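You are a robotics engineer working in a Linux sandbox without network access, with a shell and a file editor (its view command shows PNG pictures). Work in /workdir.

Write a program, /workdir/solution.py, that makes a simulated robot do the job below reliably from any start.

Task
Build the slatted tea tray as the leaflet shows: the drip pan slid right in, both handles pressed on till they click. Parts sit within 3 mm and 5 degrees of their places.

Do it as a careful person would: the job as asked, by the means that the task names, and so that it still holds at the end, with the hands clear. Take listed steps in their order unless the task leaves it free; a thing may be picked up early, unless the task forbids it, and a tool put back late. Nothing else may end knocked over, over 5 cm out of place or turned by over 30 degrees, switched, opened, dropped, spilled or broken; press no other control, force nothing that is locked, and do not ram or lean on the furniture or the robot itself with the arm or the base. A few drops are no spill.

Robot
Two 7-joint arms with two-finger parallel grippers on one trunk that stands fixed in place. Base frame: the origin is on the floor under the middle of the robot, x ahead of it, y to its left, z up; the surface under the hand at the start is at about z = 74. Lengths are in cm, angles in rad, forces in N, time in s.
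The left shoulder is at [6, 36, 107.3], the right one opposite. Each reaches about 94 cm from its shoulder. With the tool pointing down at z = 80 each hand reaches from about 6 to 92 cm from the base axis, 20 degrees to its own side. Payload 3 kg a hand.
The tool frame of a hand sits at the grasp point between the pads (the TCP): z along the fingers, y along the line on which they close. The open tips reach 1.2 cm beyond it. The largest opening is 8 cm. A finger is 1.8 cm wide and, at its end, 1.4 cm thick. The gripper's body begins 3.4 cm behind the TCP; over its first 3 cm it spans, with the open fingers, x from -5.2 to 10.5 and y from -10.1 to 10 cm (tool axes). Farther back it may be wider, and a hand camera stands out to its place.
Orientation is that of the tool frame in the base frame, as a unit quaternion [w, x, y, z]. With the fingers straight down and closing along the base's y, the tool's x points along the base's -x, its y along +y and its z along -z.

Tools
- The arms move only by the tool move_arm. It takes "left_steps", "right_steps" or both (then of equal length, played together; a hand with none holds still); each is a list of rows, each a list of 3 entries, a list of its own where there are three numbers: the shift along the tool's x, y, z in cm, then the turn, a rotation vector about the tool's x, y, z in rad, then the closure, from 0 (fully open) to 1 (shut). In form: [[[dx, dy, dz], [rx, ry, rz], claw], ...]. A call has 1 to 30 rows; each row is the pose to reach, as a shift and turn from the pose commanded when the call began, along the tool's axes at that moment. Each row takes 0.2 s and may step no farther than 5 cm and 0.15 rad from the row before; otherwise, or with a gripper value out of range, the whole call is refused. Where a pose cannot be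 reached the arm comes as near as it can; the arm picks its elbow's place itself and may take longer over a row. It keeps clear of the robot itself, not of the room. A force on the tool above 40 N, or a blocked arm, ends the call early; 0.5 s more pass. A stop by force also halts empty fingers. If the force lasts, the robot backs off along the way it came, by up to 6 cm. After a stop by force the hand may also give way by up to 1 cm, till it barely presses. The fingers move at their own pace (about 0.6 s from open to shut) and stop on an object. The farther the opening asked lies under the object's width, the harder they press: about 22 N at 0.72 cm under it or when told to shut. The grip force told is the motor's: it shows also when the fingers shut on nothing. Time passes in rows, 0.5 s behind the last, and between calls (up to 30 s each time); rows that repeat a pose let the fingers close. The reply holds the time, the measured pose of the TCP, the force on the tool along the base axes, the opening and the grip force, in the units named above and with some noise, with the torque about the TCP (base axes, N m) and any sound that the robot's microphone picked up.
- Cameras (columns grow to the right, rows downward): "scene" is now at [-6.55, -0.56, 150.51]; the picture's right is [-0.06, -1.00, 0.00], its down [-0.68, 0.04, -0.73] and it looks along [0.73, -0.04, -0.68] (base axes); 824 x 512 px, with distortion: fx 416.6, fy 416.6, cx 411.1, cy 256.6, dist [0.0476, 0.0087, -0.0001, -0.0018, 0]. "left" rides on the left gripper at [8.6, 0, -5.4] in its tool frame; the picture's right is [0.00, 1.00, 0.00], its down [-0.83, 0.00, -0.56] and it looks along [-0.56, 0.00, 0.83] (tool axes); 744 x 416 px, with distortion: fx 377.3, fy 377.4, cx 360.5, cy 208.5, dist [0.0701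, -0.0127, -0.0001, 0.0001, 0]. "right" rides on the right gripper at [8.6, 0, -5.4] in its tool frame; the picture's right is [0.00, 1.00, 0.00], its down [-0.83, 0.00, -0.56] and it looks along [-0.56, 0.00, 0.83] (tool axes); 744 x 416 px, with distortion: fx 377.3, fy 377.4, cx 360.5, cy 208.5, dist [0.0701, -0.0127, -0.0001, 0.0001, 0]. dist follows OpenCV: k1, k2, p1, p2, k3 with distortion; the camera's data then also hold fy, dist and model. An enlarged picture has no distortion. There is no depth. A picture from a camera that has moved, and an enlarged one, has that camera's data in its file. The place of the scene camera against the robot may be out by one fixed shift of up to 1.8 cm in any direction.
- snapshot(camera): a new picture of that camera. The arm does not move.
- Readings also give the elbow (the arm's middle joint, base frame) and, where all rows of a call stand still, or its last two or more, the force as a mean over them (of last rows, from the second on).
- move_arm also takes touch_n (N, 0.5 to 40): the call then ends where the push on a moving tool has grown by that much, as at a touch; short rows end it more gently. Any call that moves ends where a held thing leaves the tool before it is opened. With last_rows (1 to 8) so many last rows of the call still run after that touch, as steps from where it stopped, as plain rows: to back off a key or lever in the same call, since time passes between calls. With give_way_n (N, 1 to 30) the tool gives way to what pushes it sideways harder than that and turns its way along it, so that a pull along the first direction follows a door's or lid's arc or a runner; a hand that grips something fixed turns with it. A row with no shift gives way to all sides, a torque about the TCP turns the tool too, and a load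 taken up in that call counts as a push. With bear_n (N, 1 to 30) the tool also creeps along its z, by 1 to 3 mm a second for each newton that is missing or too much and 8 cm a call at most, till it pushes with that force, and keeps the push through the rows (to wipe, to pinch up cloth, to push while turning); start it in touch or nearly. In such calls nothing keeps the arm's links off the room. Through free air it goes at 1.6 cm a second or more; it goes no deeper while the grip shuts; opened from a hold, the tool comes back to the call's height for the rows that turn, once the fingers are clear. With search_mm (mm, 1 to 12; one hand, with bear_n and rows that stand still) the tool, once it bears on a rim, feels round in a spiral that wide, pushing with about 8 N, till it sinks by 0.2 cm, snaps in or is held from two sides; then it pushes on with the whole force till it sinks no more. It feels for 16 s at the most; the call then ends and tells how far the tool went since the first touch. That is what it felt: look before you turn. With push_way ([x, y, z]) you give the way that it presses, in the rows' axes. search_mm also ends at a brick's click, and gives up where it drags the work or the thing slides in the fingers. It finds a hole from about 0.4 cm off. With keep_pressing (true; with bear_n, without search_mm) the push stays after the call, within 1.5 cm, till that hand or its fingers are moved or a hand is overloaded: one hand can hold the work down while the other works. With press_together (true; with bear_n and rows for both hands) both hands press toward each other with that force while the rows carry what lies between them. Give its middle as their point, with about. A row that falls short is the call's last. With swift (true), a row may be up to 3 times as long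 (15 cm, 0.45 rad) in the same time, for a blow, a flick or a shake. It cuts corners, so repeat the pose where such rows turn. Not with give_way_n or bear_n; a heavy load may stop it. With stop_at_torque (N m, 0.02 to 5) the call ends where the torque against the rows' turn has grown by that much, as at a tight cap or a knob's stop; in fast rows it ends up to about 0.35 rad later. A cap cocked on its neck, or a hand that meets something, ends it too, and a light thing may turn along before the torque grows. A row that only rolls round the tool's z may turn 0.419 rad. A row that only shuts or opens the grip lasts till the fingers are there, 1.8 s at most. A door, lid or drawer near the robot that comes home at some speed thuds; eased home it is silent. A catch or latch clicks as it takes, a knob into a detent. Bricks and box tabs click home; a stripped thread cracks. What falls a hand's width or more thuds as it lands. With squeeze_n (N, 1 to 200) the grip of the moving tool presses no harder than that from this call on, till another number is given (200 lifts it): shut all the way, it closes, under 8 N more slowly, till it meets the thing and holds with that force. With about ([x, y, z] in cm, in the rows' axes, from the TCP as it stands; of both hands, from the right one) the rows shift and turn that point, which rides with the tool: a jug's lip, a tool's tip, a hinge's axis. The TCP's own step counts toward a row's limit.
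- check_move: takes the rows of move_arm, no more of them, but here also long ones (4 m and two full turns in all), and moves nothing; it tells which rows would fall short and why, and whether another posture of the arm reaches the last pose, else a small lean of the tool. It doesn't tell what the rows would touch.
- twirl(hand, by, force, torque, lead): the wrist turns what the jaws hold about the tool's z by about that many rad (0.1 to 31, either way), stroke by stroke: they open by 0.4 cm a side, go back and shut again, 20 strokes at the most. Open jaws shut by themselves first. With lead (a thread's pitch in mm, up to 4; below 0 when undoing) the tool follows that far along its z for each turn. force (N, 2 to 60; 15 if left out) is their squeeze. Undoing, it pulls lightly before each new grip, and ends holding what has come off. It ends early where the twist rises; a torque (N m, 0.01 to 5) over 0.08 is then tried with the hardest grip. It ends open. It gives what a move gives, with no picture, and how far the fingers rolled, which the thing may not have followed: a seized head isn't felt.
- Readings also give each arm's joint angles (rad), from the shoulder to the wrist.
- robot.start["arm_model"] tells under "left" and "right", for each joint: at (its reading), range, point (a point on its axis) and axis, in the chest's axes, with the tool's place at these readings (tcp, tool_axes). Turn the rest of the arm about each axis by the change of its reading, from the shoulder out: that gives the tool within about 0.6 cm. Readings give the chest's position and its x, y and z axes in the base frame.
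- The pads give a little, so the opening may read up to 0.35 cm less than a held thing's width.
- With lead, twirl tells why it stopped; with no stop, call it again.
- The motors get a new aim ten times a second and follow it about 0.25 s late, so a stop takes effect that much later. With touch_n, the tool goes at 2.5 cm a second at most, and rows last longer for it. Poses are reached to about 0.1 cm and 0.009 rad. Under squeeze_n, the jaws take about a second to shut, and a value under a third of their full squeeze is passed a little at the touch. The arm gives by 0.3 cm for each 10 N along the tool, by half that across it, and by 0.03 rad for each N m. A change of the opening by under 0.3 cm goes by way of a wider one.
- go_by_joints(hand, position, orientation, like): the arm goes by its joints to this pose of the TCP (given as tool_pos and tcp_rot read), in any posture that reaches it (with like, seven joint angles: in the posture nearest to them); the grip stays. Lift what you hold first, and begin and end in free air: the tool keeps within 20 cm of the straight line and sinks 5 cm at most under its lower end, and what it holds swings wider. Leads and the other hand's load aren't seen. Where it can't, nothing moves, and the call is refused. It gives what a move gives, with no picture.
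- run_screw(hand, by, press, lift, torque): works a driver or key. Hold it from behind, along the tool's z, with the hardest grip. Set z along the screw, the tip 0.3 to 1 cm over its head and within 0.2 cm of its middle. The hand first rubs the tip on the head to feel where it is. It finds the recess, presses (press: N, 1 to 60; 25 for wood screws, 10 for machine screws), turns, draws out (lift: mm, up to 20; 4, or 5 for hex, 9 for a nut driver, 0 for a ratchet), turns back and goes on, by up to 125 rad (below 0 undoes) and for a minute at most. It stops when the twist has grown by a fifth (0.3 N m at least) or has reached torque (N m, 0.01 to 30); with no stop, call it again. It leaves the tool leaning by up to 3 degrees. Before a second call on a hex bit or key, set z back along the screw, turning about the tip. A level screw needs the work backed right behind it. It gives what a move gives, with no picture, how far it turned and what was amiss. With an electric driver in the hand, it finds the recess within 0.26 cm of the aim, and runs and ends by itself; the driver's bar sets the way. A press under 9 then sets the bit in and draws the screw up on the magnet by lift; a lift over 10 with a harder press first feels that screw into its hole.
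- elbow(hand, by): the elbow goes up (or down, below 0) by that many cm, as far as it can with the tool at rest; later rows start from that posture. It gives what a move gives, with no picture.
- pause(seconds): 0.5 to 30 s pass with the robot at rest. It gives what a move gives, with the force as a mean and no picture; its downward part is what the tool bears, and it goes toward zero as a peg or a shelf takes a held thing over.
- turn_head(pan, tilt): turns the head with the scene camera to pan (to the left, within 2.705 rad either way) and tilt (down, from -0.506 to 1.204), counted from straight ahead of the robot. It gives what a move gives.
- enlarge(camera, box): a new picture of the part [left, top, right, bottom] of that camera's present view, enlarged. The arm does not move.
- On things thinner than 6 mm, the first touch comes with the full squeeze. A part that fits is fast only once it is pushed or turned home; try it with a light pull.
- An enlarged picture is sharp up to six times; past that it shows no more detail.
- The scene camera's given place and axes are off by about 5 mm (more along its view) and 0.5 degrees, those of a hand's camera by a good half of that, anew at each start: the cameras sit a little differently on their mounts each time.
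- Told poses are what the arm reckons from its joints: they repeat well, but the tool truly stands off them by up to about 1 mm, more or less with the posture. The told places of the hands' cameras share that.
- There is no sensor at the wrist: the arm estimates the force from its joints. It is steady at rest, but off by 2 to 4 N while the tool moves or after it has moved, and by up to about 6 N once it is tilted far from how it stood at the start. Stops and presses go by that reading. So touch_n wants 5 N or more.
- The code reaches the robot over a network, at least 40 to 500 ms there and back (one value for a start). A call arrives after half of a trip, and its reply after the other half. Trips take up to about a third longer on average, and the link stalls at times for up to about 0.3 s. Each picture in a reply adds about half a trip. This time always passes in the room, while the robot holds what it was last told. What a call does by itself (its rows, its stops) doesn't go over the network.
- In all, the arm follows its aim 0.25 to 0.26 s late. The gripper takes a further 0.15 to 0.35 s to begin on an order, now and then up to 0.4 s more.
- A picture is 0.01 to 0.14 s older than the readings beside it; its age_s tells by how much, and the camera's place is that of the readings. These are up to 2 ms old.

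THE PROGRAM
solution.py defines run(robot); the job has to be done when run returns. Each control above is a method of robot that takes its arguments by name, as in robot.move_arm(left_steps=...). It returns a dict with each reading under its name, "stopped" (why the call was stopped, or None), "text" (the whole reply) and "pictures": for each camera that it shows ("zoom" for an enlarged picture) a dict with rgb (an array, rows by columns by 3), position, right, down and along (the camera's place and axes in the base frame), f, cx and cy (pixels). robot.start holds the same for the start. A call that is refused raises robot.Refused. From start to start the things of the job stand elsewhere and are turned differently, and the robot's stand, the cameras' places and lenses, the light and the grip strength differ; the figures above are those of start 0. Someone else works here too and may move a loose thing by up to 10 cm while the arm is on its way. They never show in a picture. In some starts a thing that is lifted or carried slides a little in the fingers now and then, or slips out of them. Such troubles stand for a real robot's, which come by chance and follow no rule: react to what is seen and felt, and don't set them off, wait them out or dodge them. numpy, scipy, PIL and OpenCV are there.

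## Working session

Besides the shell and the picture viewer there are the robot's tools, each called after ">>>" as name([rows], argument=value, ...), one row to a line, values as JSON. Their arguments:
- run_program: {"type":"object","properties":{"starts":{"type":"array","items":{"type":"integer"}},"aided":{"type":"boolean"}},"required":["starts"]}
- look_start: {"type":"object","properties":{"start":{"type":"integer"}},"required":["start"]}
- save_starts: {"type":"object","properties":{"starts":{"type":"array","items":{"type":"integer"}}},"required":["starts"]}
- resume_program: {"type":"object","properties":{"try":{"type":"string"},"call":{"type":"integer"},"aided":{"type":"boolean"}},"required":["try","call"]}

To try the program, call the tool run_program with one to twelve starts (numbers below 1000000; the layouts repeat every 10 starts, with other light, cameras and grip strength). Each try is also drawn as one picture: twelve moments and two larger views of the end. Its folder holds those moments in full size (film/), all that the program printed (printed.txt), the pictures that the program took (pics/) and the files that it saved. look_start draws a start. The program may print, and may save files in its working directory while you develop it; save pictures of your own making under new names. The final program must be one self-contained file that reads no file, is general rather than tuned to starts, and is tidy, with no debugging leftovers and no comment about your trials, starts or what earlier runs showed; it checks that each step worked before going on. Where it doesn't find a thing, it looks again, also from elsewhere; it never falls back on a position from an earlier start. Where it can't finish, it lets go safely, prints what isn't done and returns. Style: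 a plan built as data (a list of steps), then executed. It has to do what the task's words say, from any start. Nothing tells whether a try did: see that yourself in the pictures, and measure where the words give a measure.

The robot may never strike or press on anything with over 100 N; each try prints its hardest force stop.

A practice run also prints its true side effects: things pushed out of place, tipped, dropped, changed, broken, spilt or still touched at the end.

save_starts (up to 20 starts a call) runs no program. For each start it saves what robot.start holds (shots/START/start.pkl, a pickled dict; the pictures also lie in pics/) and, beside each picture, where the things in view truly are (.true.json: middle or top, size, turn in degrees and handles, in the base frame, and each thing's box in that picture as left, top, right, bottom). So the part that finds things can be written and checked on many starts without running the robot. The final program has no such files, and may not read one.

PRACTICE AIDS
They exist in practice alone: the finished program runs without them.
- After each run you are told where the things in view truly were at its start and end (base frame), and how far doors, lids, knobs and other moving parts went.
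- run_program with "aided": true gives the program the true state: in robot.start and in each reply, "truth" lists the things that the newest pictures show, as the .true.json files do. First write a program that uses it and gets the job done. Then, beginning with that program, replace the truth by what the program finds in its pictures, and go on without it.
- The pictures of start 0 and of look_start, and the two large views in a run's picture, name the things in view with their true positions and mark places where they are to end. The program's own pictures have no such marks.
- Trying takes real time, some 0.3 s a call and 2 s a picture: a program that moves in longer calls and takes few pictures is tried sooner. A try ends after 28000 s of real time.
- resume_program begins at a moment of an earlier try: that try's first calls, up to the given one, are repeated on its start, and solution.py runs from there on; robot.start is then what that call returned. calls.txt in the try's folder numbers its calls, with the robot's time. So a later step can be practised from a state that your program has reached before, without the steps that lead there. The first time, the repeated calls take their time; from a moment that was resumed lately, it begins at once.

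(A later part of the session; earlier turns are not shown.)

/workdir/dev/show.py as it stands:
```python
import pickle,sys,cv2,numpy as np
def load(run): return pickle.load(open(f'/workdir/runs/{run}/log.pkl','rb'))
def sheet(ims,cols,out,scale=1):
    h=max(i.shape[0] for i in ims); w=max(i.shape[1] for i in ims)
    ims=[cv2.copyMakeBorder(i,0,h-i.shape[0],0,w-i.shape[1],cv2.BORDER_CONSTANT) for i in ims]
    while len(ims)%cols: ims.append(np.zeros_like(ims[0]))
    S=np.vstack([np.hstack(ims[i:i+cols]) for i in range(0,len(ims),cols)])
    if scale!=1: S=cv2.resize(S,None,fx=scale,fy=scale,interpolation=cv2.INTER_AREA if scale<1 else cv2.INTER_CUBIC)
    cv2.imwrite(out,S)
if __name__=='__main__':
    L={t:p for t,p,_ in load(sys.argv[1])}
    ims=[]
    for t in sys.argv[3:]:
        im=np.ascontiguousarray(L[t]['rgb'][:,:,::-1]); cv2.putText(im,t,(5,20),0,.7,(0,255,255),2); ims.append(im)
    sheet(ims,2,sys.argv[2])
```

>>> run_program(starts=[40,41,42,43,44,45,46,47,48,49])

```text
start 40: the program ran to its end; ended at 745 s after 330 calls; force stops 0; side effects: none; picture: runs/015_start40/film.png
truly, at the start (base frame, cm): tea tray frame middle [81.6, -9.5, 77.1], turned -89.0 degrees; drip pan middle [80.8, -42.9, 75.3], turned 93.0 degrees; notched bearer middle [61.2, -31.4, 74.9], turned -93.0 degrees; notched bearer middle [77.8, -28.1, 74.9], turned 168.0 degrees; dark slat middle [82.3, 5.6, 74.8], turned -85.0 degrees; pale slat middle [67.1, 8.2, 74.8], turned 90.0 degrees; dark slat middle [82.8, 14.5, 74.8], turned 97.0 degrees; pale slat middle [69.9, 21.9, 74.8], turned 172.0 degrees; dark slat middle [82.7, 19.4, 74.8], turned 79.0 degrees; pale slat middle [61.2, 24.6, 74.8], turned 37.0 degrees; tray handle middle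 [58.1, -1.9, 75.5], turned 17.0 degrees; tray handle middle [66.4, -7.7, 75.5], turned -48.0 degrees; needle case middle [58.0, 45.5, 72.9], turned -85.0 degrees
truly, at the end (base frame, cm): tea tray frame middle [75.1, -19.0, 77.1], turned 130.0 degrees; drip pan middle [76.9, -17.5, 75.8], turned 130.0 degrees; notched bearer middle [71.8, -21.7, 77.5], turned 130.0 degrees; notched bearer middle [78.3, -16.3, 77.5], turned 130.0 degrees; dark slat middle [72.4, -15.8, 78.5], turned -51.0 degrees; pale slat middle [77.7, -22.3, 78.5], turned 130.0 degrees; dark slat middle [75.9, -20.1, 78.5], turned -50.0 degrees; pale slat middle [70.5, -13.7, 78.5], turned 129.0 degrees; dark slat middle [79.6, -24.4, 78.5], turned 129.0 degrees; pale slat middle [74.2, -18.0, 78.5], turned -50.0 degrees; tray handle middle [68.8, -11.4, 80.8], turned 130.0 degrees; tray handle middle [81.4, -26.6, 80.8], turned -50.0 degrees
truly, parts that move: kit box inner wall turns from 90 (shut) to 0 (open) degrees: -0 at the start, -0 to -0 on the way, -0 at the end
330 The tray is built.

start 41: the program ran to its end; ended at 82 s after 56 calls; force stops 0; side effects: none; picture: runs/015_start41/film.png
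truly, at the start (base frame, cm): tea tray frame middle [80.4, -7.0, 77.1], turned -102.0 degrees; drip pan middle [81.4, -36.2, 75.3], turned -100.0 degrees; notched bearer middle [58.9, -23.8, 74.9], turned 88.0 degrees; notched bearer middle [64.2, -35.6, 74.9], turned 100.0 degrees; dark slat middle [84.1, 7.9, 74.8], turned -96.0 degrees; pale slat middle [64.8, 8.9, 74.8], turned -87.0 degrees; dark slat middle [83.3, 12.7, 74.8], turned -101.0 degrees; pale slat middle [69.0, 20.1, 74.8], turned -93.0 degrees; dark slat middle [92.9, 20.5, 74.8], turned -106.0 degrees; pale slat middle [77.0, 26.2, 74.8], turned 66.0 degrees; tray handle middle [61.3, 2.3, 75.5], turned -70.0 degrees; tray handle middle [63.0, -7.6, 75.5], turned -23.0 degrees; needle case middle [58.0, 45.5, 72.9], turned -85.0 degrees; wax tin middle [66.0, 46.5, 73.0], turned -90.0 degrees
truly, at the end (base frame, cm): tea tray frame middle [80.4, -7.0, 77.1], turned -102.0 degrees; drip pan middle [81.4, -36.2, 75.3], turned -100.0 degrees; notched bearer middle [58.9, -23.8, 74.9], turned 88.0 degrees; notched bearer middle [64.2, -35.6, 74.9], turned 100.0 degrees; dark slat middle [84.1, 7.9, 74.8], turned -96.0 degrees; pale slat middle [64.8, 8.9, 74.8], turned -87.0 degrees; dark slat middle [83.3, 12.7, 74.8], turned -101.0 degrees; pale slat middle [69.0, 20.1, 74.8], turned -93.0 degrees; dark slat middle [92.9, 20.5, 74.8], turned -106.0 degrees; pale slat middle [77.0, 26.2, 74.8], turned 66.0 degrees; tray handle middle [61.3, 2.3, 75.5], turned -70.0 degrees; tray handle middle [63.0, -7.6, 75.5], turned -23.0 degrees
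12 drip pan: the frame is no longer where it was
19 drip pan: the frame is no longer where it was
26 drip pan: the frame is no longer where it was
33 drip pan: the frame is no longer where it was
40 drip pan: the frame is no longer where it was
47 drip pan: the frame is no longer where it was
54 drip pan: the frame is no longer where it was
56 Not done: drip pan, back bearer, front bearer, dark slat in notch 1, dark slat in notch 3, dark slat in notch 5, pale slat in notch 2, pale slat in notch 4, pale slat in notch 6, left handle, right handle

start 42: the program ran to its end; ended at 101 s after 60 calls; force stops 0; side effects: none; picture: runs/015_start42/film.png
truly, at the start (base frame, cm): tea tray frame middle [80.8, -9.0, 77.1], turned -111.0 degrees; drip pan middle [81.6, -37.2, 75.3], turned -171.0 degrees; notched bearer middle [60.8, -18.8, 74.9], turned -92.0 degrees; notched bearer middle [64.5, -37.5, 74.9], turned 93.0 degrees; dark slat middle [85.1, 10.1, 74.8], turned -86.0 degrees; pale slat middle [67.0, 8.1, 74.8], turned 78.0 degrees; dark slat middle [83.5, 14.2, 74.8], turned -90.0 degrees; pale slat middle [64.1, 16.2, 74.8], turned -99.0 degrees; dark slat middle [92.4, 23.1, 74.8], turned 158.0 degrees; pale slat middle [65.8, 29.7, 74.8], turned -165.0 degrees; tray handle middle [63.0, -0.3, 75.5], turned 90.0 degrees; tray handle middle [63.4, -4.5, 75.5], turned -78.0 degrees; needle case middle [58.0, 45.5, 72.9], turned -85.0 degrees; wax tin middle [66.0, 46.5, 73.0], turned -90.0 degrees; reel middle [75.0, 47.0, 73.2], turned -90.0 degrees; kit box inner wall middle [66.0, 56.9, 72.1], turned to -0.0 degrees (shut 90.0, open 0.0)
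truly, at the end (base frame, cm): tea tray frame middle [75.4, -10.3, 77.1], turned -110.0 degrees; drip pan middle [81.6, -37.2, 75.3], turned -171.0 degrees; notched bearer middle [60.8, -18.8, 74.9], turned -92.0 degrees; notched bearer middle [64.5, -37.5, 74.9], turned 93.0 degrees; dark slat middle [85.1, 10.1, 74.8], turned -86.0 degrees; pale slat middle [67.0, 8.1, 74.8], turned 78.0 degrees; dark slat middle [83.5, 14.2, 74.8], turned -90.0 degrees; pale slat middle [64.1, 16.2, 74.8], turned -99.0 degrees; dark slat middle [92.4, 23.1, 74.8], turned 158.0 degrees; pale slat middle [65.8, 29.7, 74.8], turned -165.0 degrees; tray handle middle [63.0, -0.3, 75.5], turned 90.0 degrees; tray handle middle [63.4, -4.5, 75.5], turned -78.0 degrees
truly, parts that move: kit box inner wall turns from 90 (shut) to 0 (open) degrees: -0 at the start, -0 to -0 on the way, -0 at the end
15 drip pan: the fingertips did not meet the frame
23 drip pan: the frame is no longer where it was
30 drip pan: the frame is no longer where it was
37 drip pan: the frame is no longer where it was
44 drip pan: the frame is no longer where it was
51 drip pan: the frame is no longer where it was
58 drip pan: the frame is no longer where it was
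60 Not done: drip pan, back bearer, front bearer, dark slat in notch 1, dark slat in notch 3, dark slat in notch 5, pale slat in notch 2, pale slat in notch 4, pale slat in notch 6, left handle, right handle

start 43: the program ran to its end; ended at 87 s after 56 calls; force stops 0; side effects: none; picture: runs/015_start43/film.png
truly, at the start (base frame, cm): tea tray frame middle [81.0, -14.0, 77.1], turned -81.0 degrees; drip pan middle [82.8, -40.6, 75.3], turned -93.0 degrees; notched bearer middle [60.6, -24.2, 74.9], turned 116.0 degrees; notched bearer middle [68.9, -24.0, 74.9], turned 91.0 degrees; dark slat middle [84.3, 1.1, 74.8], turned -95.0 degrees; pale slat middle [60.2, 1.6, 74.8], turned -47.0 degrees; dark slat middle [82.4, 9.2, 74.8], turned 67.0 degrees; pale slat middle [64.4, 9.9, 74.8], turned -96.0 degrees; dark slat middle [80.3, 20.5, 74.8], turned -153.0 degrees; pale slat middle [63.4, 17.7, 74.8], turned -127.0 degrees; tray handle middle [64.8, -6.4, 75.5], turned -93.0 degrees; tray handle middle [60.5, -12.4, 75.5], turned -83.0 degrees
truly, at the end (base frame, cm): tea tray frame middle [81.0, -14.0, 77.1], turned -81.0 degrees; drip pan middle [82.8, -40.6, 75.3], turned -93.0 degrees; notched bearer middle [60.6, -24.2, 74.9], turned 116.0 degrees; notched bearer middle [68.9, -24.0, 74.9], turned 91.0 degrees; dark slat middle [84.3, 1.1, 74.8], turned -95.0 degrees; pale slat middle [60.2, 1.6, 74.8], turned -47.0 degrees; dark slat middle [82.4, 9.2, 74.8], turned 67.0 degrees; pale slat middle [64.4, 9.9, 74.8], turned -96.0 degrees; dark slat middle [80.3, 20.5, 74.8], turned -153.0 degrees; pale slat middle [63.4, 17.7, 74.8], turned -127.0 degrees; tray handle middle [64.8, -6.4, 75.5], turned -93.0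 degrees; tray handle middle [60.5, -12.4, 75.5], turned -83.0 degrees
12 drip pan: the frame is no longer where it was
19 drip pan: the frame is no longer where it was
26 drip pan: the frame is no longer where it was
33 drip pan: the frame is no longer where it was
40 drip pan: the frame is no longer where it was
47 drip pan: the frame is no longer where it was
54 drip pan: the frame is no longer where it was
56 Not done: drip pan, back bearer, front bearer, dark slat in notch 1, dark slat in notch 3, dark slat in notch 5, pale slat in notch 2, pale slat in notch 4, pale slat in notch 6, left handle, right handle

start 44: the program ran to its end; ended at 732 s after 367 calls; force stops 0; side effects: none; picture: runs/015_start44/film.png
truly, at the start (base frame, cm): tea tray frame middle [80.1, -10.1, 77.1], turned 78.0 degrees; drip pan middle [83.4, -39.3, 75.3], turned -88.0 degrees; notched bearer middle [59.4, -34.8, 74.9], turned -77.0 degrees; notched bearer middle [66.4, -19.9, 74.9], turned -85.0 degrees; dark slat middle [82.7, 6.5, 74.8], turned -94.0 degrees; pale slat middle [64.5, 8.0, 74.8], turned -77.0 degrees; dark slat middle [81.7, 12.3, 74.8], turned -79.0 degrees; pale slat middle [67.9, 19.7, 74.8], turned -86.0 degrees; dark slat middle [90.2, 23.9, 74.8], turned 71.0 degrees; pale slat middle [71.4, 25.3, 74.8], turned -105.0 degrees; tray handle middle [62.2, 2.3, 75.5], turned -80.0 degrees; tray handle middle [58.1, -4.2, 75.5], turned 117.0 degrees; needle case middle [58.0, 45.5, 72.9], turned -85.0 degrees; wax tin middle [66.0, 46.5, 73.0], turned -90.0 degrees; reel middle [75.0, 47.0, 73.2], turned -90.0 degrees; kit box inner wall middle [66.0, 56.9, 72.1], turned to -0.0 degrees (shut 90.0, open 0.0)
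truly, at the end (base frame, cm): tea tray frame middle [78.7, -33.5, 77.1], turned 71.0 degrees; drip pan middle [81.0, -34.5, 75.8], turned 71.0 degrees; notched bearer middle [82.6, -34.9, 77.5], turned -109.0 degrees; notched bearer middle [74.8, -32.1, 77.5], turned -109.0 degrees; dark slat middle [78.2, -34.8, 78.5], turned -109.0 degrees; pale slat middle [77.2, -37.4, 78.5], turned -109.0 degrees; dark slat middle [76.4, -40.2, 78.5], turned -109.0 degrees; pale slat middle [79.0, -32.2, 78.5], turned -109.0 degrees; dark slat middle [80.0, -29.5, 78.5], turned 71.0 degrees; pale slat middle [80.9, -26.9, 78.5], turned -110.0 degrees; tray handle middle [82.7, -25.0, 80.8], turned -109.0 degrees; tray handle middle [75.4, -42.8, 80.8], turned 71.0 degrees
truly, parts that move: kit box inner wall turns from 90 (shut) to 0 (open) degrees: -0 at the start, -0 to -0 on the way, -0 at the end
133 dark slat in notch 1: the part slipped out of the fingers
315 right handle: it does not sit in its place
323 right handle: no handle is to be seen
331 right handle: no handle is to be seen
339 right handle: no handle is to be seen
347 right handle: no handle is to be seen
355 right handle: no handle is to be seen
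360 rolling the handle back
364 right handle: the handle is no longer where it was
367 Not done: right handle

start 45: the program ran to its end; ended at 624 s after 314 calls; force stops 0; side effects: none; picture: runs/015_start45/film.png
truly, at the start (base frame, cm): tea tray frame middle [80.3, -16.2, 77.1], turned -177.0 degrees; drip pan middle [85.5, -44.2, 75.3], turned -162.0 degrees; notched bearer middle [59.9, -31.3, 74.9], turned -85.0 degrees; notched bearer middle [77.2, -30.2, 74.9], turned 3.0 degrees; dark slat middle [84.6, -1.4, 74.8], turned -62.0 degrees; pale slat middle [70.6, 4.9, 74.8], turned 3.0 degrees; dark slat middle [80.8, 13.6, 74.8], turned -115.0 degrees; pale slat middle [63.9, 10.3, 74.8], turned -159.0 degrees; dark slat middle [93.1, 22.1, 74.8], turned -111.0 degrees; pale slat middle [75.6, 25.9, 74.8], turned -99.0 degrees; tray handle middle [61.5, 1.1, 75.5], turned -88.0 degrees; tray handle middle [60.5, -11.9, 75.5], turned 30.0 degrees; needle case middle [58.0, 45.5, 72.9], turned -85.0 degrees; wax tin middle [66.0, 46.5, 73.0], turned -90.0 degrees; reel middle [75.0, 47.0, 73.2], turned -90.0 degrees
truly, at the end (base frame, cm): tea tray frame middle [75.4, -26.8, 77.1], turned -70.0 degrees; drip pan middle [73.2, -27.6, 75.8], turned -70.0 degrees; notched bearer middle [79.4, -25.4, 77.5], turned -70.0 degrees; notched bearer middle [71.5, -28.3, 77.5], turned 110.0 degrees; dark slat middle [74.9, -25.6, 78.5], turned -70.0 degrees; pale slat middle [73.9, -22.9, 78.5], turned -70.0 degrees; dark slat middle [72.9, -20.3, 78.5], turned -70.0 degrees; pale slat middle [75.8, -28.2, 78.5], turned 110.0 degrees; dark slat middle [76.8, -30.9, 78.5], turned 110.0 degrees; pale slat middle [77.7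, -33.5, 78.5], turned -69.0 degrees; tray handle middle [78.8, -36.1, 80.8], turned -69.0 degrees; tray handle middle [72.0, -17.6, 80.8], turned 110.0 degrees
truly, parts that move: kit box inner wall turns from 90 (shut) to 0 (open) degrees: -0 at the start, -0 to -0 on the way, -0 at the end
314 The tray is built.

start 46: the program ran to its end; ended at 635 s after 348 calls; force stops 0; side effects: none; picture: runs/015_start46/film.png
truly, at the start (base frame, cm): tea tray frame middle [79.8, -12.4, 77.1], turned -89.0 degrees; drip pan middle [82.0, -37.0, 75.3], turned -86.0 degrees; notched bearer middle [60.5, -28.3, 74.9], turned 96.0 degrees; notched bearer middle [66.2, -19.0, 74.9], turned -95.0 degrees; dark slat middle [80.9, 10.7, 74.8], turned -61.0 degrees; pale slat middle [63.9, 5.9, 74.8], turned -74.0 degrees; dark slat middle [87.1, 19.9, 74.8], turned 87.0 degrees; pale slat middle [65.3, 11.4, 74.8], turned -98.0 degrees; dark slat middle [81.1, 30.5, 74.8], turned -158.0 degrees; pale slat middle [69.7, 21.0, 74.8], turned 129.0 degrees; tray handle middle [63.4, -1.4, 75.5], turned 52.0 degrees; tray handle middle [58.5, -7.8, 75.5], turned 97.0 degrees; wax tin middle [66.0, 46.5, 73.0], turned -90.0 degrees; needle case middle [58.0, 45.5, 72.9], turned -85.0 degrees; reel middle [75.0, 47.0, 73.2], turned -90.0 degrees
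truly, at the end (base frame, cm): tea tray frame middle [76.8, -32.6, 77.1], turned 70.0 degrees; drip pan middle [79.0, -33.4, 75.8], turned 70.0 degrees; notched bearer middle [72.8, -31.2, 77.5], turned 70.0 degrees; notched bearer middle [80.8, -34.1, 77.5], turned -110.0 degrees; dark slat middle [74.4, -39.2, 78.5], turned -109.0 degrees; pale slat middle [75.3, -36.6, 78.5], turned -110.0 degrees; dark slat middle [78.2, -28.6, 78.5], turned 70.0 degrees; pale slat middle [77.2, -31.3, 78.5], turned -109.0 degrees; dark slat middle [76.3, -33.9, 78.5], turned 71.0 degrees; pale slat middle [79.1, -25.9, 78.6], turned 70.0 degrees; tray handle middle [63.4, -1.4, 75.5], turned 52.0 degrees; tray handle middle [58.5, -7.8, 75.5], turned 97.0 degrees
truly, parts that move: kit box inner wall turns from 90 (shut) to 0 (open) degrees: -0 at the start, -0 to -0 on the way, -0 at the end
60 drip pan: the right hand did not get there (stopped in row 7 (right hand): the force on the tool changed by as much as was asked; the commanded pose now lies on the row's line, as far along as the tool got)
85 drip pan: the fingers shut to 0.00 cm on what should be 1.2 cm wide
298 pale slat in notch 6: it does not sit in its place
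306 pale slat in notch 6: no pale slat is to be seen
314 pale slat in notch 6: no pale slat is to be seen
322 pale slat in notch 6: no pale slat is to be seen
330 pale slat in notch 6: no pale slat is to be seen
338 pale slat in notch 6: no pale slat is to be seen
346 pale slat in notch 6: no pale slat is to be seen
348 Not done: pale slat in notch 6, left handle, right handle

start 47: the program ran to its end; ended at 715 s after 322 calls; force stops 0; side effects: none; picture: runs/015_start47/film.png
truly, at the start (base frame, cm): tea tray frame middle [81.7, -19.0, 77.1], turned -93.0 degrees; drip pan middle [82.8, -45.5, 75.3], turned -97.0 degrees; notched bearer middle [60.0, -40.2, 74.9], turned 108.0 degrees; notched bearer middle [66.9, -28.7, 74.9], turned -97.0 degrees; dark slat middle [85.5, -3.4, 74.8], turned -96.0 degrees; pale slat middle [63.0, -0.3, 74.8], turned -102.0 degrees; dark slat middle [85.8, 2.8, 74.8], turned -98.0 degrees; pale slat middle [68.6, 5.6, 74.8], turned -89.0 degrees; dark slat middle [80.3, 13.0, 74.8], turned -20.0 degrees; pale slat middle [70.9, 14.8, 74.8], turned 157.0 degrees; tray handle middle [61.2, -11.6, 75.5], turned -95.0 degrees; tray handle middle [68.7, -8.1, 75.5], turned -21.0 degrees; needle case middle [58.0, 35.5, 72.9], turned -85.0 degrees; wax tin middle [66.0, 36.5, 73.0], turned -90.0 degrees; reel middle [75.0, 37.0, 73.2], turned -90.0 degrees; kit box inner wall middle [66.0, 46.9, 72.1], turned to -0.0 degrees (shut 90.0, open 0.0)
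truly, at the end (base frame, cm): tea tray frame middle [75.7, -27.3, 77.1], turned 101.0 degrees; drip pan middle [78.1, -26.8, 75.8], turned 100.0 degrees; notched bearer middle [79.9, -26.5, 77.5], turned -79.0 degrees; notched bearer middle [71.5, -28.1, 77.5], turned -80.0 degrees; dark slat middle [76.6, -32.0, 79.0], turned -92.0 degrees; pale slat middle [63.0, -0.3, 74.8], turned -102.0 degrees; dark slat middle [75.9, -28.7, 78.5], turned -79.0 degrees; pale slat middle [68.6, 5.6, 74.8], turned -89.0 degrees; dark slat middle [76.9, -34.2, 78.5], turned -80.0 degrees; pale slat middle [70.9, 14.8, 74.8], turned 157.0 degrees; tray handle middle [61.2, -11.6, 75.5], turned -95.0 degrees; tray handle middle [68.7, -8.1, 75.5], turned -21.0 degrees
truly, parts that move: kit box inner wall turns from 90 (shut) to 0 (open) degrees: -0 at the start, -0 to -0 on the way, -0 at the end
113 front bearer: the bearer is no longer where it was
164 dark slat in notch 1: it does not sit in its place
198 dark slat in notch 1: it does not sit in its place
215 dark slat in notch 1: the part slipped out of the fingers
247 dark slat in notch 1: the right hand did not get there (it fell short)
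272 dark slat in notch 5: no dark slat is to be seen
280 dark slat in notch 5: no dark slat is to be seen
288 dark slat in notch 5: no dark slat is to be seen
296 dark slat in notch 5: no dark slat is to be seen
304 dark slat in notch 5: no dark slat is to be seen
312 dark slat in notch 5: no dark slat is to be seen
320 dark slat in notch 5: no dark slat is to be seen
322 Not done: dark slat in notch 5, pale slat in notch 2, pale slat in notch 4, pale slat in notch 6, left handle, right handle

start 48: the program ran to its end; ended at 601 s after 327 calls; force stops 0; side effects: none; picture: runs/015_start48/film.png
truly, at the start (base frame, cm): tea tray frame middle [80.2, -14.5, 77.1], turned -92.0 degrees; drip pan middle [80.2, -37.3, 75.3], turned 7.0 degrees; notched bearer middle [58.1, -26.9, 74.9], turned -85.0 degrees; notched bearer middle [62.9, -29.2, 74.9], turned -90.0 degrees; dark slat middle [82.4, -0.3, 74.8], turned -87.0 degrees; pale slat middle [66.2, 7.0, 74.8], turned 85.0 degrees; dark slat middle [86.8, 8.0, 74.8], turned -112.0 degrees; pale slat middle [61.3, 17.2, 74.8], turned -134.0 degrees; dark slat middle [77.3, 18.2, 74.8], turned 43.0 degrees; pale slat middle [69.8, 19.8, 74.8], turned 2.0 degrees; tray handle middle [64.2, -3.0, 75.5], turned 124.0 degrees; tray handle middle [66.1, -15.1, 75.5], turned 60.0 degrees; wax tin middle [66.0, 41.5, 73.0], turned -90.0 degrees; needle case middle [58.0, 40.5, 72.9], turned -85.0 degrees; reel middle [75.0, 42.0, 73.2], turned -90.0 degrees; kit box inner wall middle [66.0, 51.9, 72.1], turned to -0.0 degrees (shut 90.0, open 0.0)
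truly, at the end (base frame, cm): tea tray frame middle [75.8, -24.6, 77.1], turned 91.0 degrees; drip pan middle [78.1, -24.4, 75.8], turned 91.0 degrees; notched bearer middle [80.0, -24.6, 77.5], turned -89.0 degrees; notched bearer middle [71.6, -24.7, 77.5], turned -89.0 degrees; dark slat middle [75.8, -26.1, 78.5], turned -89.0 degrees; pale slat middle [75.8, -28.8, 78.5], turned 91.0 degrees; dark slat middle [75.7, -20.4, 78.5], turned -89.0 degrees; pale slat middle [75.7, -23.2, 78.5], turned 91.0 degrees; dark slat middle [75.8, -31.6, 78.5], turned 91.0 degrees; pale slat middle [75.9, -23.2, 80.1], turned -89.0 degrees; tray handle middle [64.2, -3.0, 75.5], turned 124.0 degrees; tray handle middle [59.4, -11.4, 75.5], turned 45.0 degrees
truly, parts that move: kit box inner wall turns from 90 (shut) to 0 (open) degrees: -0 at the start, -0 to -0 on the way, -0 at the end
248 pale slat in notch 4: it does not sit in its place
285 pale slat in notch 4: it does not sit in its place
293 pale slat in notch 4: no pale slat is to be seen
301 pale slat in notch 4: no pale slat is to be seen
309 pale slat in notch 4: no pale slat is to be seen
317 pale slat in notch 4: no pale slat is to be seen
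325 pale slat in notch 4: no pale slat is to be seen
327 Not done: pale slat in notch 4, pale slat in notch 6, left handle, right handle

start 49: the program ran to its end; ended at 369 s after 181 calls; force stops 0; side effects: none; picture: runs/015_start49/film.png
truly, at the start (base frame, cm): tea tray frame middle [80.4, -10.9, 77.1], turned 99.0 degrees; drip pan middle [82.1, -37.9, 75.3], turned -10.0 degrees; notched bearer middle [58.9, -30.0, 74.9], turned 80.0 degrees; notched bearer middle [65.9, -24.5, 74.9], turned -100.0 degrees; dark slat middle [74.9, 4.6, 74.8], turned -81.0 degrees; pale slat middle [66.5, 9.0, 74.8], turned -91.0 degrees; dark slat middle [82.0, 10.9, 74.8], turned -89.0 degrees; pale slat middle [67.7, 15.9, 74.8], turned -96.0 degrees; dark slat middle [80.0, 22.7, 74.8], turned 163.0 degrees; pale slat middle [67.9, 21.4, 74.8], turned -94.0 degrees; tray handle middle [63.9, 2.2, 75.5], turned -144.0 degrees; tray handle middle [62.8, -6.2, 75.5], turned -57.0 degrees; needle case middle [58.0, 45.5, 72.9], turned -85.0 degrees; wax tin middle [66.0, 46.5, 73.0], turned -90.0 degrees; reel middle [75.0, 47.0, 73.2], turned -90.0 degrees; kit box inner wall middle [66.0, 56.9, 72.1], turned to -0.0 degrees (shut 90.0, open 0.0)
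truly, at the end (base frame, cm): tea tray frame middle [83.1, -9.6, 77.1], turned 99.0 degrees; drip pan middle [82.1, -37.9, 75.3], turned -10.0 degrees; notched bearer middle [58.9, -30.0, 74.9], turned 80.0 degrees; notched bearer middle [65.9, -24.5, 74.9], turned -100.0 degrees; dark slat middle [74.9, 4.6, 74.8], turned -81.0 degrees; pale slat middle [66.5, 9.0, 74.8], turned -91.0 degrees; dark slat middle [82.0, 10.9, 74.8], turned -89.0 degrees; pale slat middle [67.7, 15.9, 74.8], turned -96.0 degrees; dark slat middle [80.0, 22.7, 74.8], turned 163.0 degrees; pale slat middle [67.9, 21.4, 74.8], turned -94.0 degrees; tray handle middle [63.9, 2.2, 75.5], turned -144.0 degrees; tray handle middle [62.8, -6.2, 75.5], turned -57.0 degrees
truly, parts that move: kit box inner wall turns from 90 (shut) to 0 (open) degrees: -0 at the start, -0 to -0 on the way, -0 at the end
15 drip pan: the fingertips did not meet the frame
46 drip pan: the head camera and the hand camera do not agree
73 drip pan: the head camera and the hand camera do not agree
100 drip pan: the head camera and the hand camera do not agree
127 drip pan: the head camera and the hand camera do not agree
154 drip pan: the head camera and the hand camera do not agree
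181 drip pan: the head camera and the hand camera do not agree
181 Not done: drip pan, back bearer, front bearer, dark slat in notch 1, dark slat in notch 3, dark slat in notch 5, pale slat in notch 2, pale slat in notch 4, pale slat in notch 6, left handle, right handle
```

```bash
cd /workdir; for s in 41 43 42 49; do echo == $s; head -c 6000 runs/015_start$s/log.txt | head -22 | cut -c1-190; done; cat dev/ov.py
```

```text
== 41
1 r move 1  [ 58.87 -21.06 105.91   0.     0.11   0.  ] w 7.99 F [0.2, -0.9, -0.3] t 1.3 
2 r move 5  [ 58.83 -21.08 109.89   0.     0.     0.  ] w 7.99 F [-3.7, -0.2, 1.9] t 2.9 
3 l move 1  [ 54.23  16.81 104.58   0.    -0.11   0.  ] w 7.99 F [0.4, -0.3, 0.0] t 3.7 
4 l move 4  [ 54.18  16.82 108.54   0.    -0.11   0.  ] w 7.99 F [0.0, -0.4, -0.8] t 5.0 
5 r go_b 0  [ 50.03 -36.99 122.02  -0.    -0.11   0.23] w 7.99 F [-1.0, 0.9, 0.8] t 6.4 
6 l go_b 0  [ 50.    37.   122.06   0.23   0.    -0.11] w 7.99 F [1.2, -2.8, 1.8] t 7.9 
7 r turn 0 {'pan': -0.13, 'tilt': 0.72} [ 50.01 -37.01 122.03  -0.11   0.11   0.23] w 7.99 F [-0.9, -1.6, 1.1] t 9.0 
8 snapshot scene
9 enlarge scene
10 r go_b 0  [ 65.   -24.96  95.95   0.23   0.11  -0.11] w 7.99 F [-1.5, 0.5, 1.7] t 12.4 
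11 r move 5  [73.55 -9.94 96.45  0.02  0.11 20.98] w 7.99 F [-3.7, -1.8, 1.9] t 14.0 
12 snapshot right
   fit 12 frame [  80.14   -7.11   74.      0.      0.   -102.27] [0.54 0.63 0.18] 1064
   fit 12 frame [80.15 -7.11 74.    0.    0.   77.8 ] [0.53 0.41 0.18] 1004
## 12 drip pan: the frame is no longer where it was
13 r move 1  [73.53 -9.94 96.49  0.11 -0.02 20.85] w 7.99 F [-2.6, -0.7, 2.2] t 15.5 
14 r move 4  [ 73.57  -9.92 100.48   0.11  -0.02  20.85] w 7.99 F [-0.3, -1.9, -0.4] t 16.9 
15 r go_b 0  [ 49.97 -37.01 122.03  -0.11  -0.11   0.23] w 7.99 F [-2.9, -0.9, 0.7] t 19.3 
16 enlarge scene
17 r go_b 0  [ 65.01 -24.95  95.94  -0.11   0.34   0.23] w 7.99 F [-1.9, -0.7, 1.0] t 22.8 
18 r move 5  [73.53 -9.96 96.55 -0.11  0.02 21.2 ] w 7.99 F [-1.5, -3.4, 1.1] t 24.4 
19 snapshot right
== 43
1 r move 1  [ 48.66 -19.49 109.3    0.     0.     0.  ] w 8.02 F [-1.0, 0.0, 0.3] t 1.3 
2 r move 5  [ 48.61 -19.46 113.25   0.     0.     0.  ] w 8.02 F [-1.4, -1.7, -0.7] t 2.9 
3 l move 1  [ 53.28  12.71 108.44   0.     0.11   0.11] w 8.02 F [-1.0, 0.3, 1.5] t 3.7 
4 l move 5  [ 53.31  12.73 112.39   0.     0.11   0.11] w 8.02 F [0.6, 1.2, -0.9] t 5.2 
5 r go_b 0  [ 50.06 -36.97 122.05   0.     0.     0.  ] w 8.02 F [-2.1, 0.3, 0.7] t 7.2 
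6 l go_b 0  [ 49.97  37.05 121.99  -0.11   0.     0.11] w 8.02 F [0.8, 0.6, 0.7] t 8.8 
7 r turn 0 {'pan': -0.13, 'tilt': 0.72} [ 50.04 -36.94 122.07   0.     0.     0.  ] w 8.02 F [-0.8, 1.2, -0.8] t 9.9 
8 snapshot scene
9 enlarge scene
10 r go_b 0  [ 64.99 -25.02  95.98   0.11   0.    -0.11] w 8.02 F [-1.8, -0.2, -0.9] t 13.9 
11 r move 4  [ 74.76 -16.64  96.51   0.13   0.1   15.74] w 8.02 F [-0.9, -0.1, -0.9] t 15.4 
12 snapshot right
   fit 12 frame [ 80.91 -13.58  74.     0.     0.   -80.65] [0.51 0.63 0.2 ] 1049
   fit 12 frame [ 80.93 -13.58  74.     0.     0.    99.3 ] [0.49 0.42 0.2 ] 988
## 12 drip pan: the frame is no longer where it was
13 r move 1  [ 74.73 -16.67  96.48  -0.11   0.02  15.74] w 8.02 F [-1.2, 2.0, 0.0] t 17.0 
14 r move 4  [ 74.69 -16.6  100.48  -0.11   0.02  15.74] w 8.02 F [-1.0, -0.5, 1.0] t 19.2 
15 r go_b 0  [ 49.94 -36.95 122.     0.11  -0.23   0.11] w 8.02 F [0.0, 1.0, 1.6] t 21.6 
16 enlarge scene
17 r go_b 0  [ 64.98 -24.93  96.01   0.     0.11   0.11] w 8.02 F [-1.9, 0.7, 0.8] t 24.7 
18 r move 4  [ 74.75 -16.6   96.43   0.02   0.11  15.74] w 8.02 F [-3.4, 1.1, -0.1] t 26.1 
19 snapshot right
== 42
1 r move 1  [ 60.54 -34.32 100.35   0.     0.     0.  ] w 7.99 F [-0.1, -0.1, -0.2] t 0.9 
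2 r move 5  [ 60.59 -34.32 104.35   0.     0.     0.  ] w 7.99 F [0.5, -0.5, 0.3] t 2.7 
3 l move 1  [ 60.34  22.92 100.83   0.     0.     0.  ] w 7.99 F [0.0, 0.4, 0.3] t 3.7 
4 l move 5  [ 60.28  22.98 104.84   0.    -0.11   0.  ] w 7.99 F [0.9, 0.1, -1.0] t 5.5 
5 r go_b 0  [ 50.   -37.05 122.01   0.11  -0.23  -0.11] w 7.99 F [1.3, -0.4, -0.5] t 7.2 
6 l go_b 0  [ 49.98  37.03 122.01  -0.34  -0.34  -0.11] w 7.99 F [1.6, -0.5, 0.4] t 8.8 
7 r turn 0 {'pan': -0.13, 'tilt': 0.72} [ 50.   -37.01 122.     0.     0.     0.  ] w 7.99 F [0.0, 0.8, 0.7] t 10.1 
8 snapshot scene
9 enlarge scene
10 r go_b 0  [ 65.   -24.92  95.94   0.34   0.23   0.12] w 7.99 F [0.1, 0.1, 0.1] t 14.4 
11 r move 5  [ 75.22 -12.15  96.57  -0.11   0.02  19.34] w 7.99 F [0.2, -0.7, 0.8] t 16.2 
12 snapshot right
   fit 12 frame [  80.93   -9.17   74.      0.      0.   -111.57] [0.53 0.83 0.32] 966
   fit 12 frame [80.93 -9.17 74.    0.    0.   68.41] [0.49 0.61 0.33] 911
13 r move 8  [ 71.17 -15.94  82.01   0.23   0.04 -21.68] w 0.0 F [0.8, -0.1, 0.1] t 19.8 
14 r move 18 {'touch_n': 6.0} [ 71.16 -15.97  79.35   0.11   0.02 -21.56] w 0.0 F [0.3, 0.1, 2.0] t 24.2 
15 r move 2  [ 71.15 -16.04  83.37   0.23   0.04 -21.68] w 0.0 F [1.3, 0.7, -0.4] t 25.3 
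## 15 drip pan: the fingertips did not meet the frame
16 r move 1  [ 71.12 -15.96  83.36   0.11   0.02 -21.56] w 0.79 F [0.3, 0.8, -0.4] t 26.8 
17 r move 5  [ 71.12 -15.87  87.38   0.11   0.02 -21.56] w 0.79 F [1.7, -0.3, 0.8] t 28.5 
18 r move 4  [ 64.98 -24.92  96.01  -0.23  -0.34   0.12] w 0.79 F [2.0, -0.8, -0.3] t 30.1 
19 r go_b 0  [ 49.97 -37.02 122.     0.11  -0.34   0.11] w 0.79 F [1.9, 0.6, -0.6] t 32.4 
== 49
1 r move 1  [ 58.99 -26.03 101.87   0.     0.     0.11] w 7.99 F [0.0, -0.3, -0.2] t 1.4 
2 r move 5  [ 59.01 -26.05 105.9    0.     0.     0.11] w 7.99 F [-0.7, 0.9, -0.5] t 3.2 
3 l move 1  [ 59.2   27.46 104.92   0.     0.    -0.11] w 7.99 F [-0.5, 1.0, 2.6] t 4.2 
4 l move 5  [ 59.18  27.44 108.96   0.     0.    -0.11] w 7.99 F [0.4, -0.4, 0.4] t 5.9 
5 r go_b 0  [ 49.97 -37.02 122.02  -0.    -0.23   0.23] w 7.99 F [-0.7, -0.2, -0.4] t 7.6 
6 l go_b 0  [ 50.02  36.97 121.99   0.     0.    -0.11] w 7.99 F [1.5, 0.4, 1.4] t 9.9 
7 r turn 0 {'pan': -0.13, 'tilt': 0.72} [ 49.99 -37.   122.    -0.    -0.11   0.23] w 7.99 F [0.3, -0.2, -0.2] t 11.2 
8 snapshot scene
9 enlarge scene
10 r go_b 0  [ 64.95 -24.98  95.96  -0.     0.23  -0.11] w 7.99 F [-0.9, 0.7, 0.8] t 15.3 
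11 r move 4  [ 75.54 -13.67  96.47   0.04   0.23  17.72] w 7.99 F [-1.3, -0.4, -1.2] t 16.8 
12 snapshot right
   fit 12 frame [ 80.12 -10.84  74.     0.     0.    98.95] [0.89 0.93 0.9 ] 1000
   fit 12 frame [ 80.11 -10.84  74.     0.     0.   -81.04] [0.81 0.89 0.9 ] 1055
13 r move 6  [ 75.18 -21.62  81.93   0.1   -0.24   9.06] w 0.0 F [-1.0, 0.7, -0.9] t 20.0 
14 r move 18 {'touch_n': 6.0} [ 75.11 -21.65  79.39   0.1   -0.24   9.06] w 0.0 F [-0.8, 0.3, 0.3] t 24.4 
15 r move 2  [ 75.13 -21.59  83.43   0.1   -0.24   9.06] w 0.0 F [-0.8, 0.7, -0.3] t 25.7 
## 15 drip pan: the fingertips did not meet the frame
16 r move 1  [ 75.15 -21.6   83.43   0.1   -0.24   9.06] w 0.81 F [-0.9, 0.6, -0.6] t 28.0 
17 r move 4  [ 75.14 -21.58  87.41   0.1   -0.24   9.06] w 0.81 F [-0.8, 0.3, -0.9] t 29.5 
18 r move 4  [ 65.06 -24.99  96.03  -0.23   0.34  -0.12] w 0.81 F [-1.7, 1.2, 0.0] t 31.2 
19 r go_b 0  [ 50.01 -36.98 122.02   0.     0.    -0.11] w 0.81 F [-1.3, -0.7, -0.1] t 33.5 
# usage: ov.py RUN n[,n..] [scale] [cols] : pictures of calls n with the fits drawn (n+ 'r' raw, 'c' colour maps)
import sys,glob,json,pickle; sys.path.insert(0,'dev')
from show import sheet
for f in sorted(glob.glob('/workdir/src/*.py')): exec(open(f).read())
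np.set_printoptions(precision=2,suppress=True,linewidth=200)
def rec(run): return pickle.load(open(f'/workdir/runs/{run}/rec.pkl','rb'))
def picture(run,R,n):
    c=[r for r in R if r[0]=='call' and r[1]==n][0]; (cam,p),=c[4]['pictures'].items()
    calls=[r[1] for r in R if r[0]=='call' and r[4].get('pictures')]; fs=[f for f in sorted(glob.glob(f'/workdir/runs/{run}/pics/*.png'),key=lambda f:int(f.split('/')[-1].split('_')[0])) if '/000_' not in f]
    f=fs[len(fs)-len(calls)+calls.index(n)]
    return dict(p,rgb=cv2.imread(f)[:,:,::-1].copy())
def view(run,R,n):
    fits=[r for r in R if r[0]=='fit' and r[1]==n]; p=picture(run,R,n)
    v=View(p,white=fits[0][7] if fits else None,fingers=fits[0][6] if fits else ())
    if fits: v.pose=fits[-1][4]
    return v,p,fits
if __name__=='__main__':
    run=sys.argv[1];R=rec(run);ims=[]
    for t in sys.argv[2].split(','):
        v,p,fits=view(run,R,int(t.rstrip('rc')));im=p['rgb'][:,:,::-1].copy()
        if t[-1]=='c': im=(np.dstack([v.wood[k] for k in('dark','frame','pale')])*255).astype(np.uint8)
        im=cv2.resize(im,None,fx=2,fy=2,interpolation=cv2.INTER_CUBIC)
        last={}
        for f in fits: last[f[2] if v.fingers else len(last)]=f
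        for f in (last.values() if t[-1]!='r' else ()):
            if not v.fingers and sum(f[8][:3])<2.1: continue
            for u,w in Edges(v,SHAPES[f[2]] if isinstance(f[2],str) else SHAPES[f[2][0]].rolled(f[2][1]),inv(v.pose)@f[3],f[5]).pixels: cv2.circle(im,(int(2*u+1),int(2*w+1)),1,(255,255,0) if f[2]=='frame' else (0,255,0),-1)
        cv2.putText(im,t,(5,40),0,1.4,(0,255,255),3);ims.append(im)
    sheet(ims,int(sys.argv[4]) if len(sys.argv)>4 else 2,'/workdir/pics/a.png',float(sys.argv[3]) if len(sys.argv)>3 else .5)
```

```bash
cd /workdir && for s in 41 43; do python3 dev/ov.py 015_start$s 12,12c 0.45 2; cp pics/a.png pics/b$s.png; done; python3 dev/ov.py 015_start42 12,22 0.45 2; cp pics/a.png pics/b42.png; python3 -c "
import cv2,numpy as np
cv2.imwrite('pics/a.png',np.vstack([cv2.imread(f'pics/b{s}.png') for s in (41,43,42)]))"; sed -n 22,60p runs/015_start49/log.txt | grep -v "^[0-9]* [rl] " | cut -c1-190; sed -n 22,40p runs/015_start42/log.txt | grep fit
```

```text
20 enlarge scene
23 snapshot right
   fit 23 frame [82.9  -9.58 74.    0.    0.   98.91] [0.86 0.9  0.88] 1002
   fit 23 frame [ 82.89  -9.58  74.     0.     0.   -81.08] [0.79 0.84 0.88] 1061
28 snapshot right
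30 snapshot right
32 snapshot right
34 snapshot right
   fit 23 frame [82.85 -9.63 74.16  0.    0.   99.02] [0.86 0.89 0.85] 1002
   fit 28 frame [83.1  -9.42 74.16  0.    0.   99.09] [0.72 0.87 0.97] 839
   fit 30 frame [82.87 -9.59 74.16  0.    0.   98.96] [0.86 0.92 0.84] 993
   fit 32 frame [83.05 -9.89 74.16  0.    0.   99.  ] [0.93 0.88 0.67] 873
   fit 34 frame [83.33 -9.69 74.16  0.    0.   99.06] [0.87 0.81 0.29] 611
   fit 23 frame [83.11 -9.63 74.16  0.    0.   98.91] [0.85 0.9  0.87] 1002
   fit 28 frame [83.11 -9.63 74.16  0.    0.   98.91] [0.87 0.95 0.96] 898
   fit 30 frame [83.11 -9.63 74.16  0.    0.   98.91] [0.84 0.93 0.86] 989
   fit 32 frame [83.11 -9.63 74.16  0.    0.   98.91] [0.91 0.89 0.71] 865
   fit 34 frame [83.11 -9.63 74.16  0.    0.   98.91] [0.83 0.79 0.26] 615
39 snapshot left
41 snapshot left
43 snapshot left
   fit 39 frame [83.32 -9.23 74.16  0.    0.   98.73] [0.82 0.98 0.91] 948
   fit 41 frame [83.31 -9.85 74.16  0.    0.   98.75] [0.89 0.96 0.93] 888
   fit 23 frame [  75.46  -10.55   74.      0.      0.   -110.57] [0.51 0.78 0.17] 961
   fit 23 frame [ 75.46 -10.55  74.     0.     0.    69.41] [0.49 0.55 0.19] 906
   fit 30 frame [  75.46  -10.57   74.      0.      0.   -110.51] [0.52 0.73 0.11] 962
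   fit 30 frame [ 75.46 -10.57  74.     0.     0.    69.52] [0.52 0.51 0.1 ] 907Traceback (most recent call last):
  File "/workdir/dev/ov.py", line 20, in <module>
    v,p,fits=view(run,R,int(t.rstrip('rc')));im=p['rgb'][:,:,::-1].copy()
             ~~~~^^^^^^^^^^^^^^^^^^^^^^^^^^^
  File "/workdir/dev/ov.py", line 13, in view
    fits=[r for r in R if r[0]=='fit' and r[1]==n]; p=picture(run,R,n)
                                                      ~~~~~~~^^^^^^^^^
  File "/workdir/dev/ov.py", line 8, in picture
    c=[r for r in R if r[0]=='call' and r[1]==n][0]; (cam,p),=c[4]['pictures'].items()
                                                     ^^^^^^^^
ValueError: not enough values to unpack (expected 1, got 0)
```

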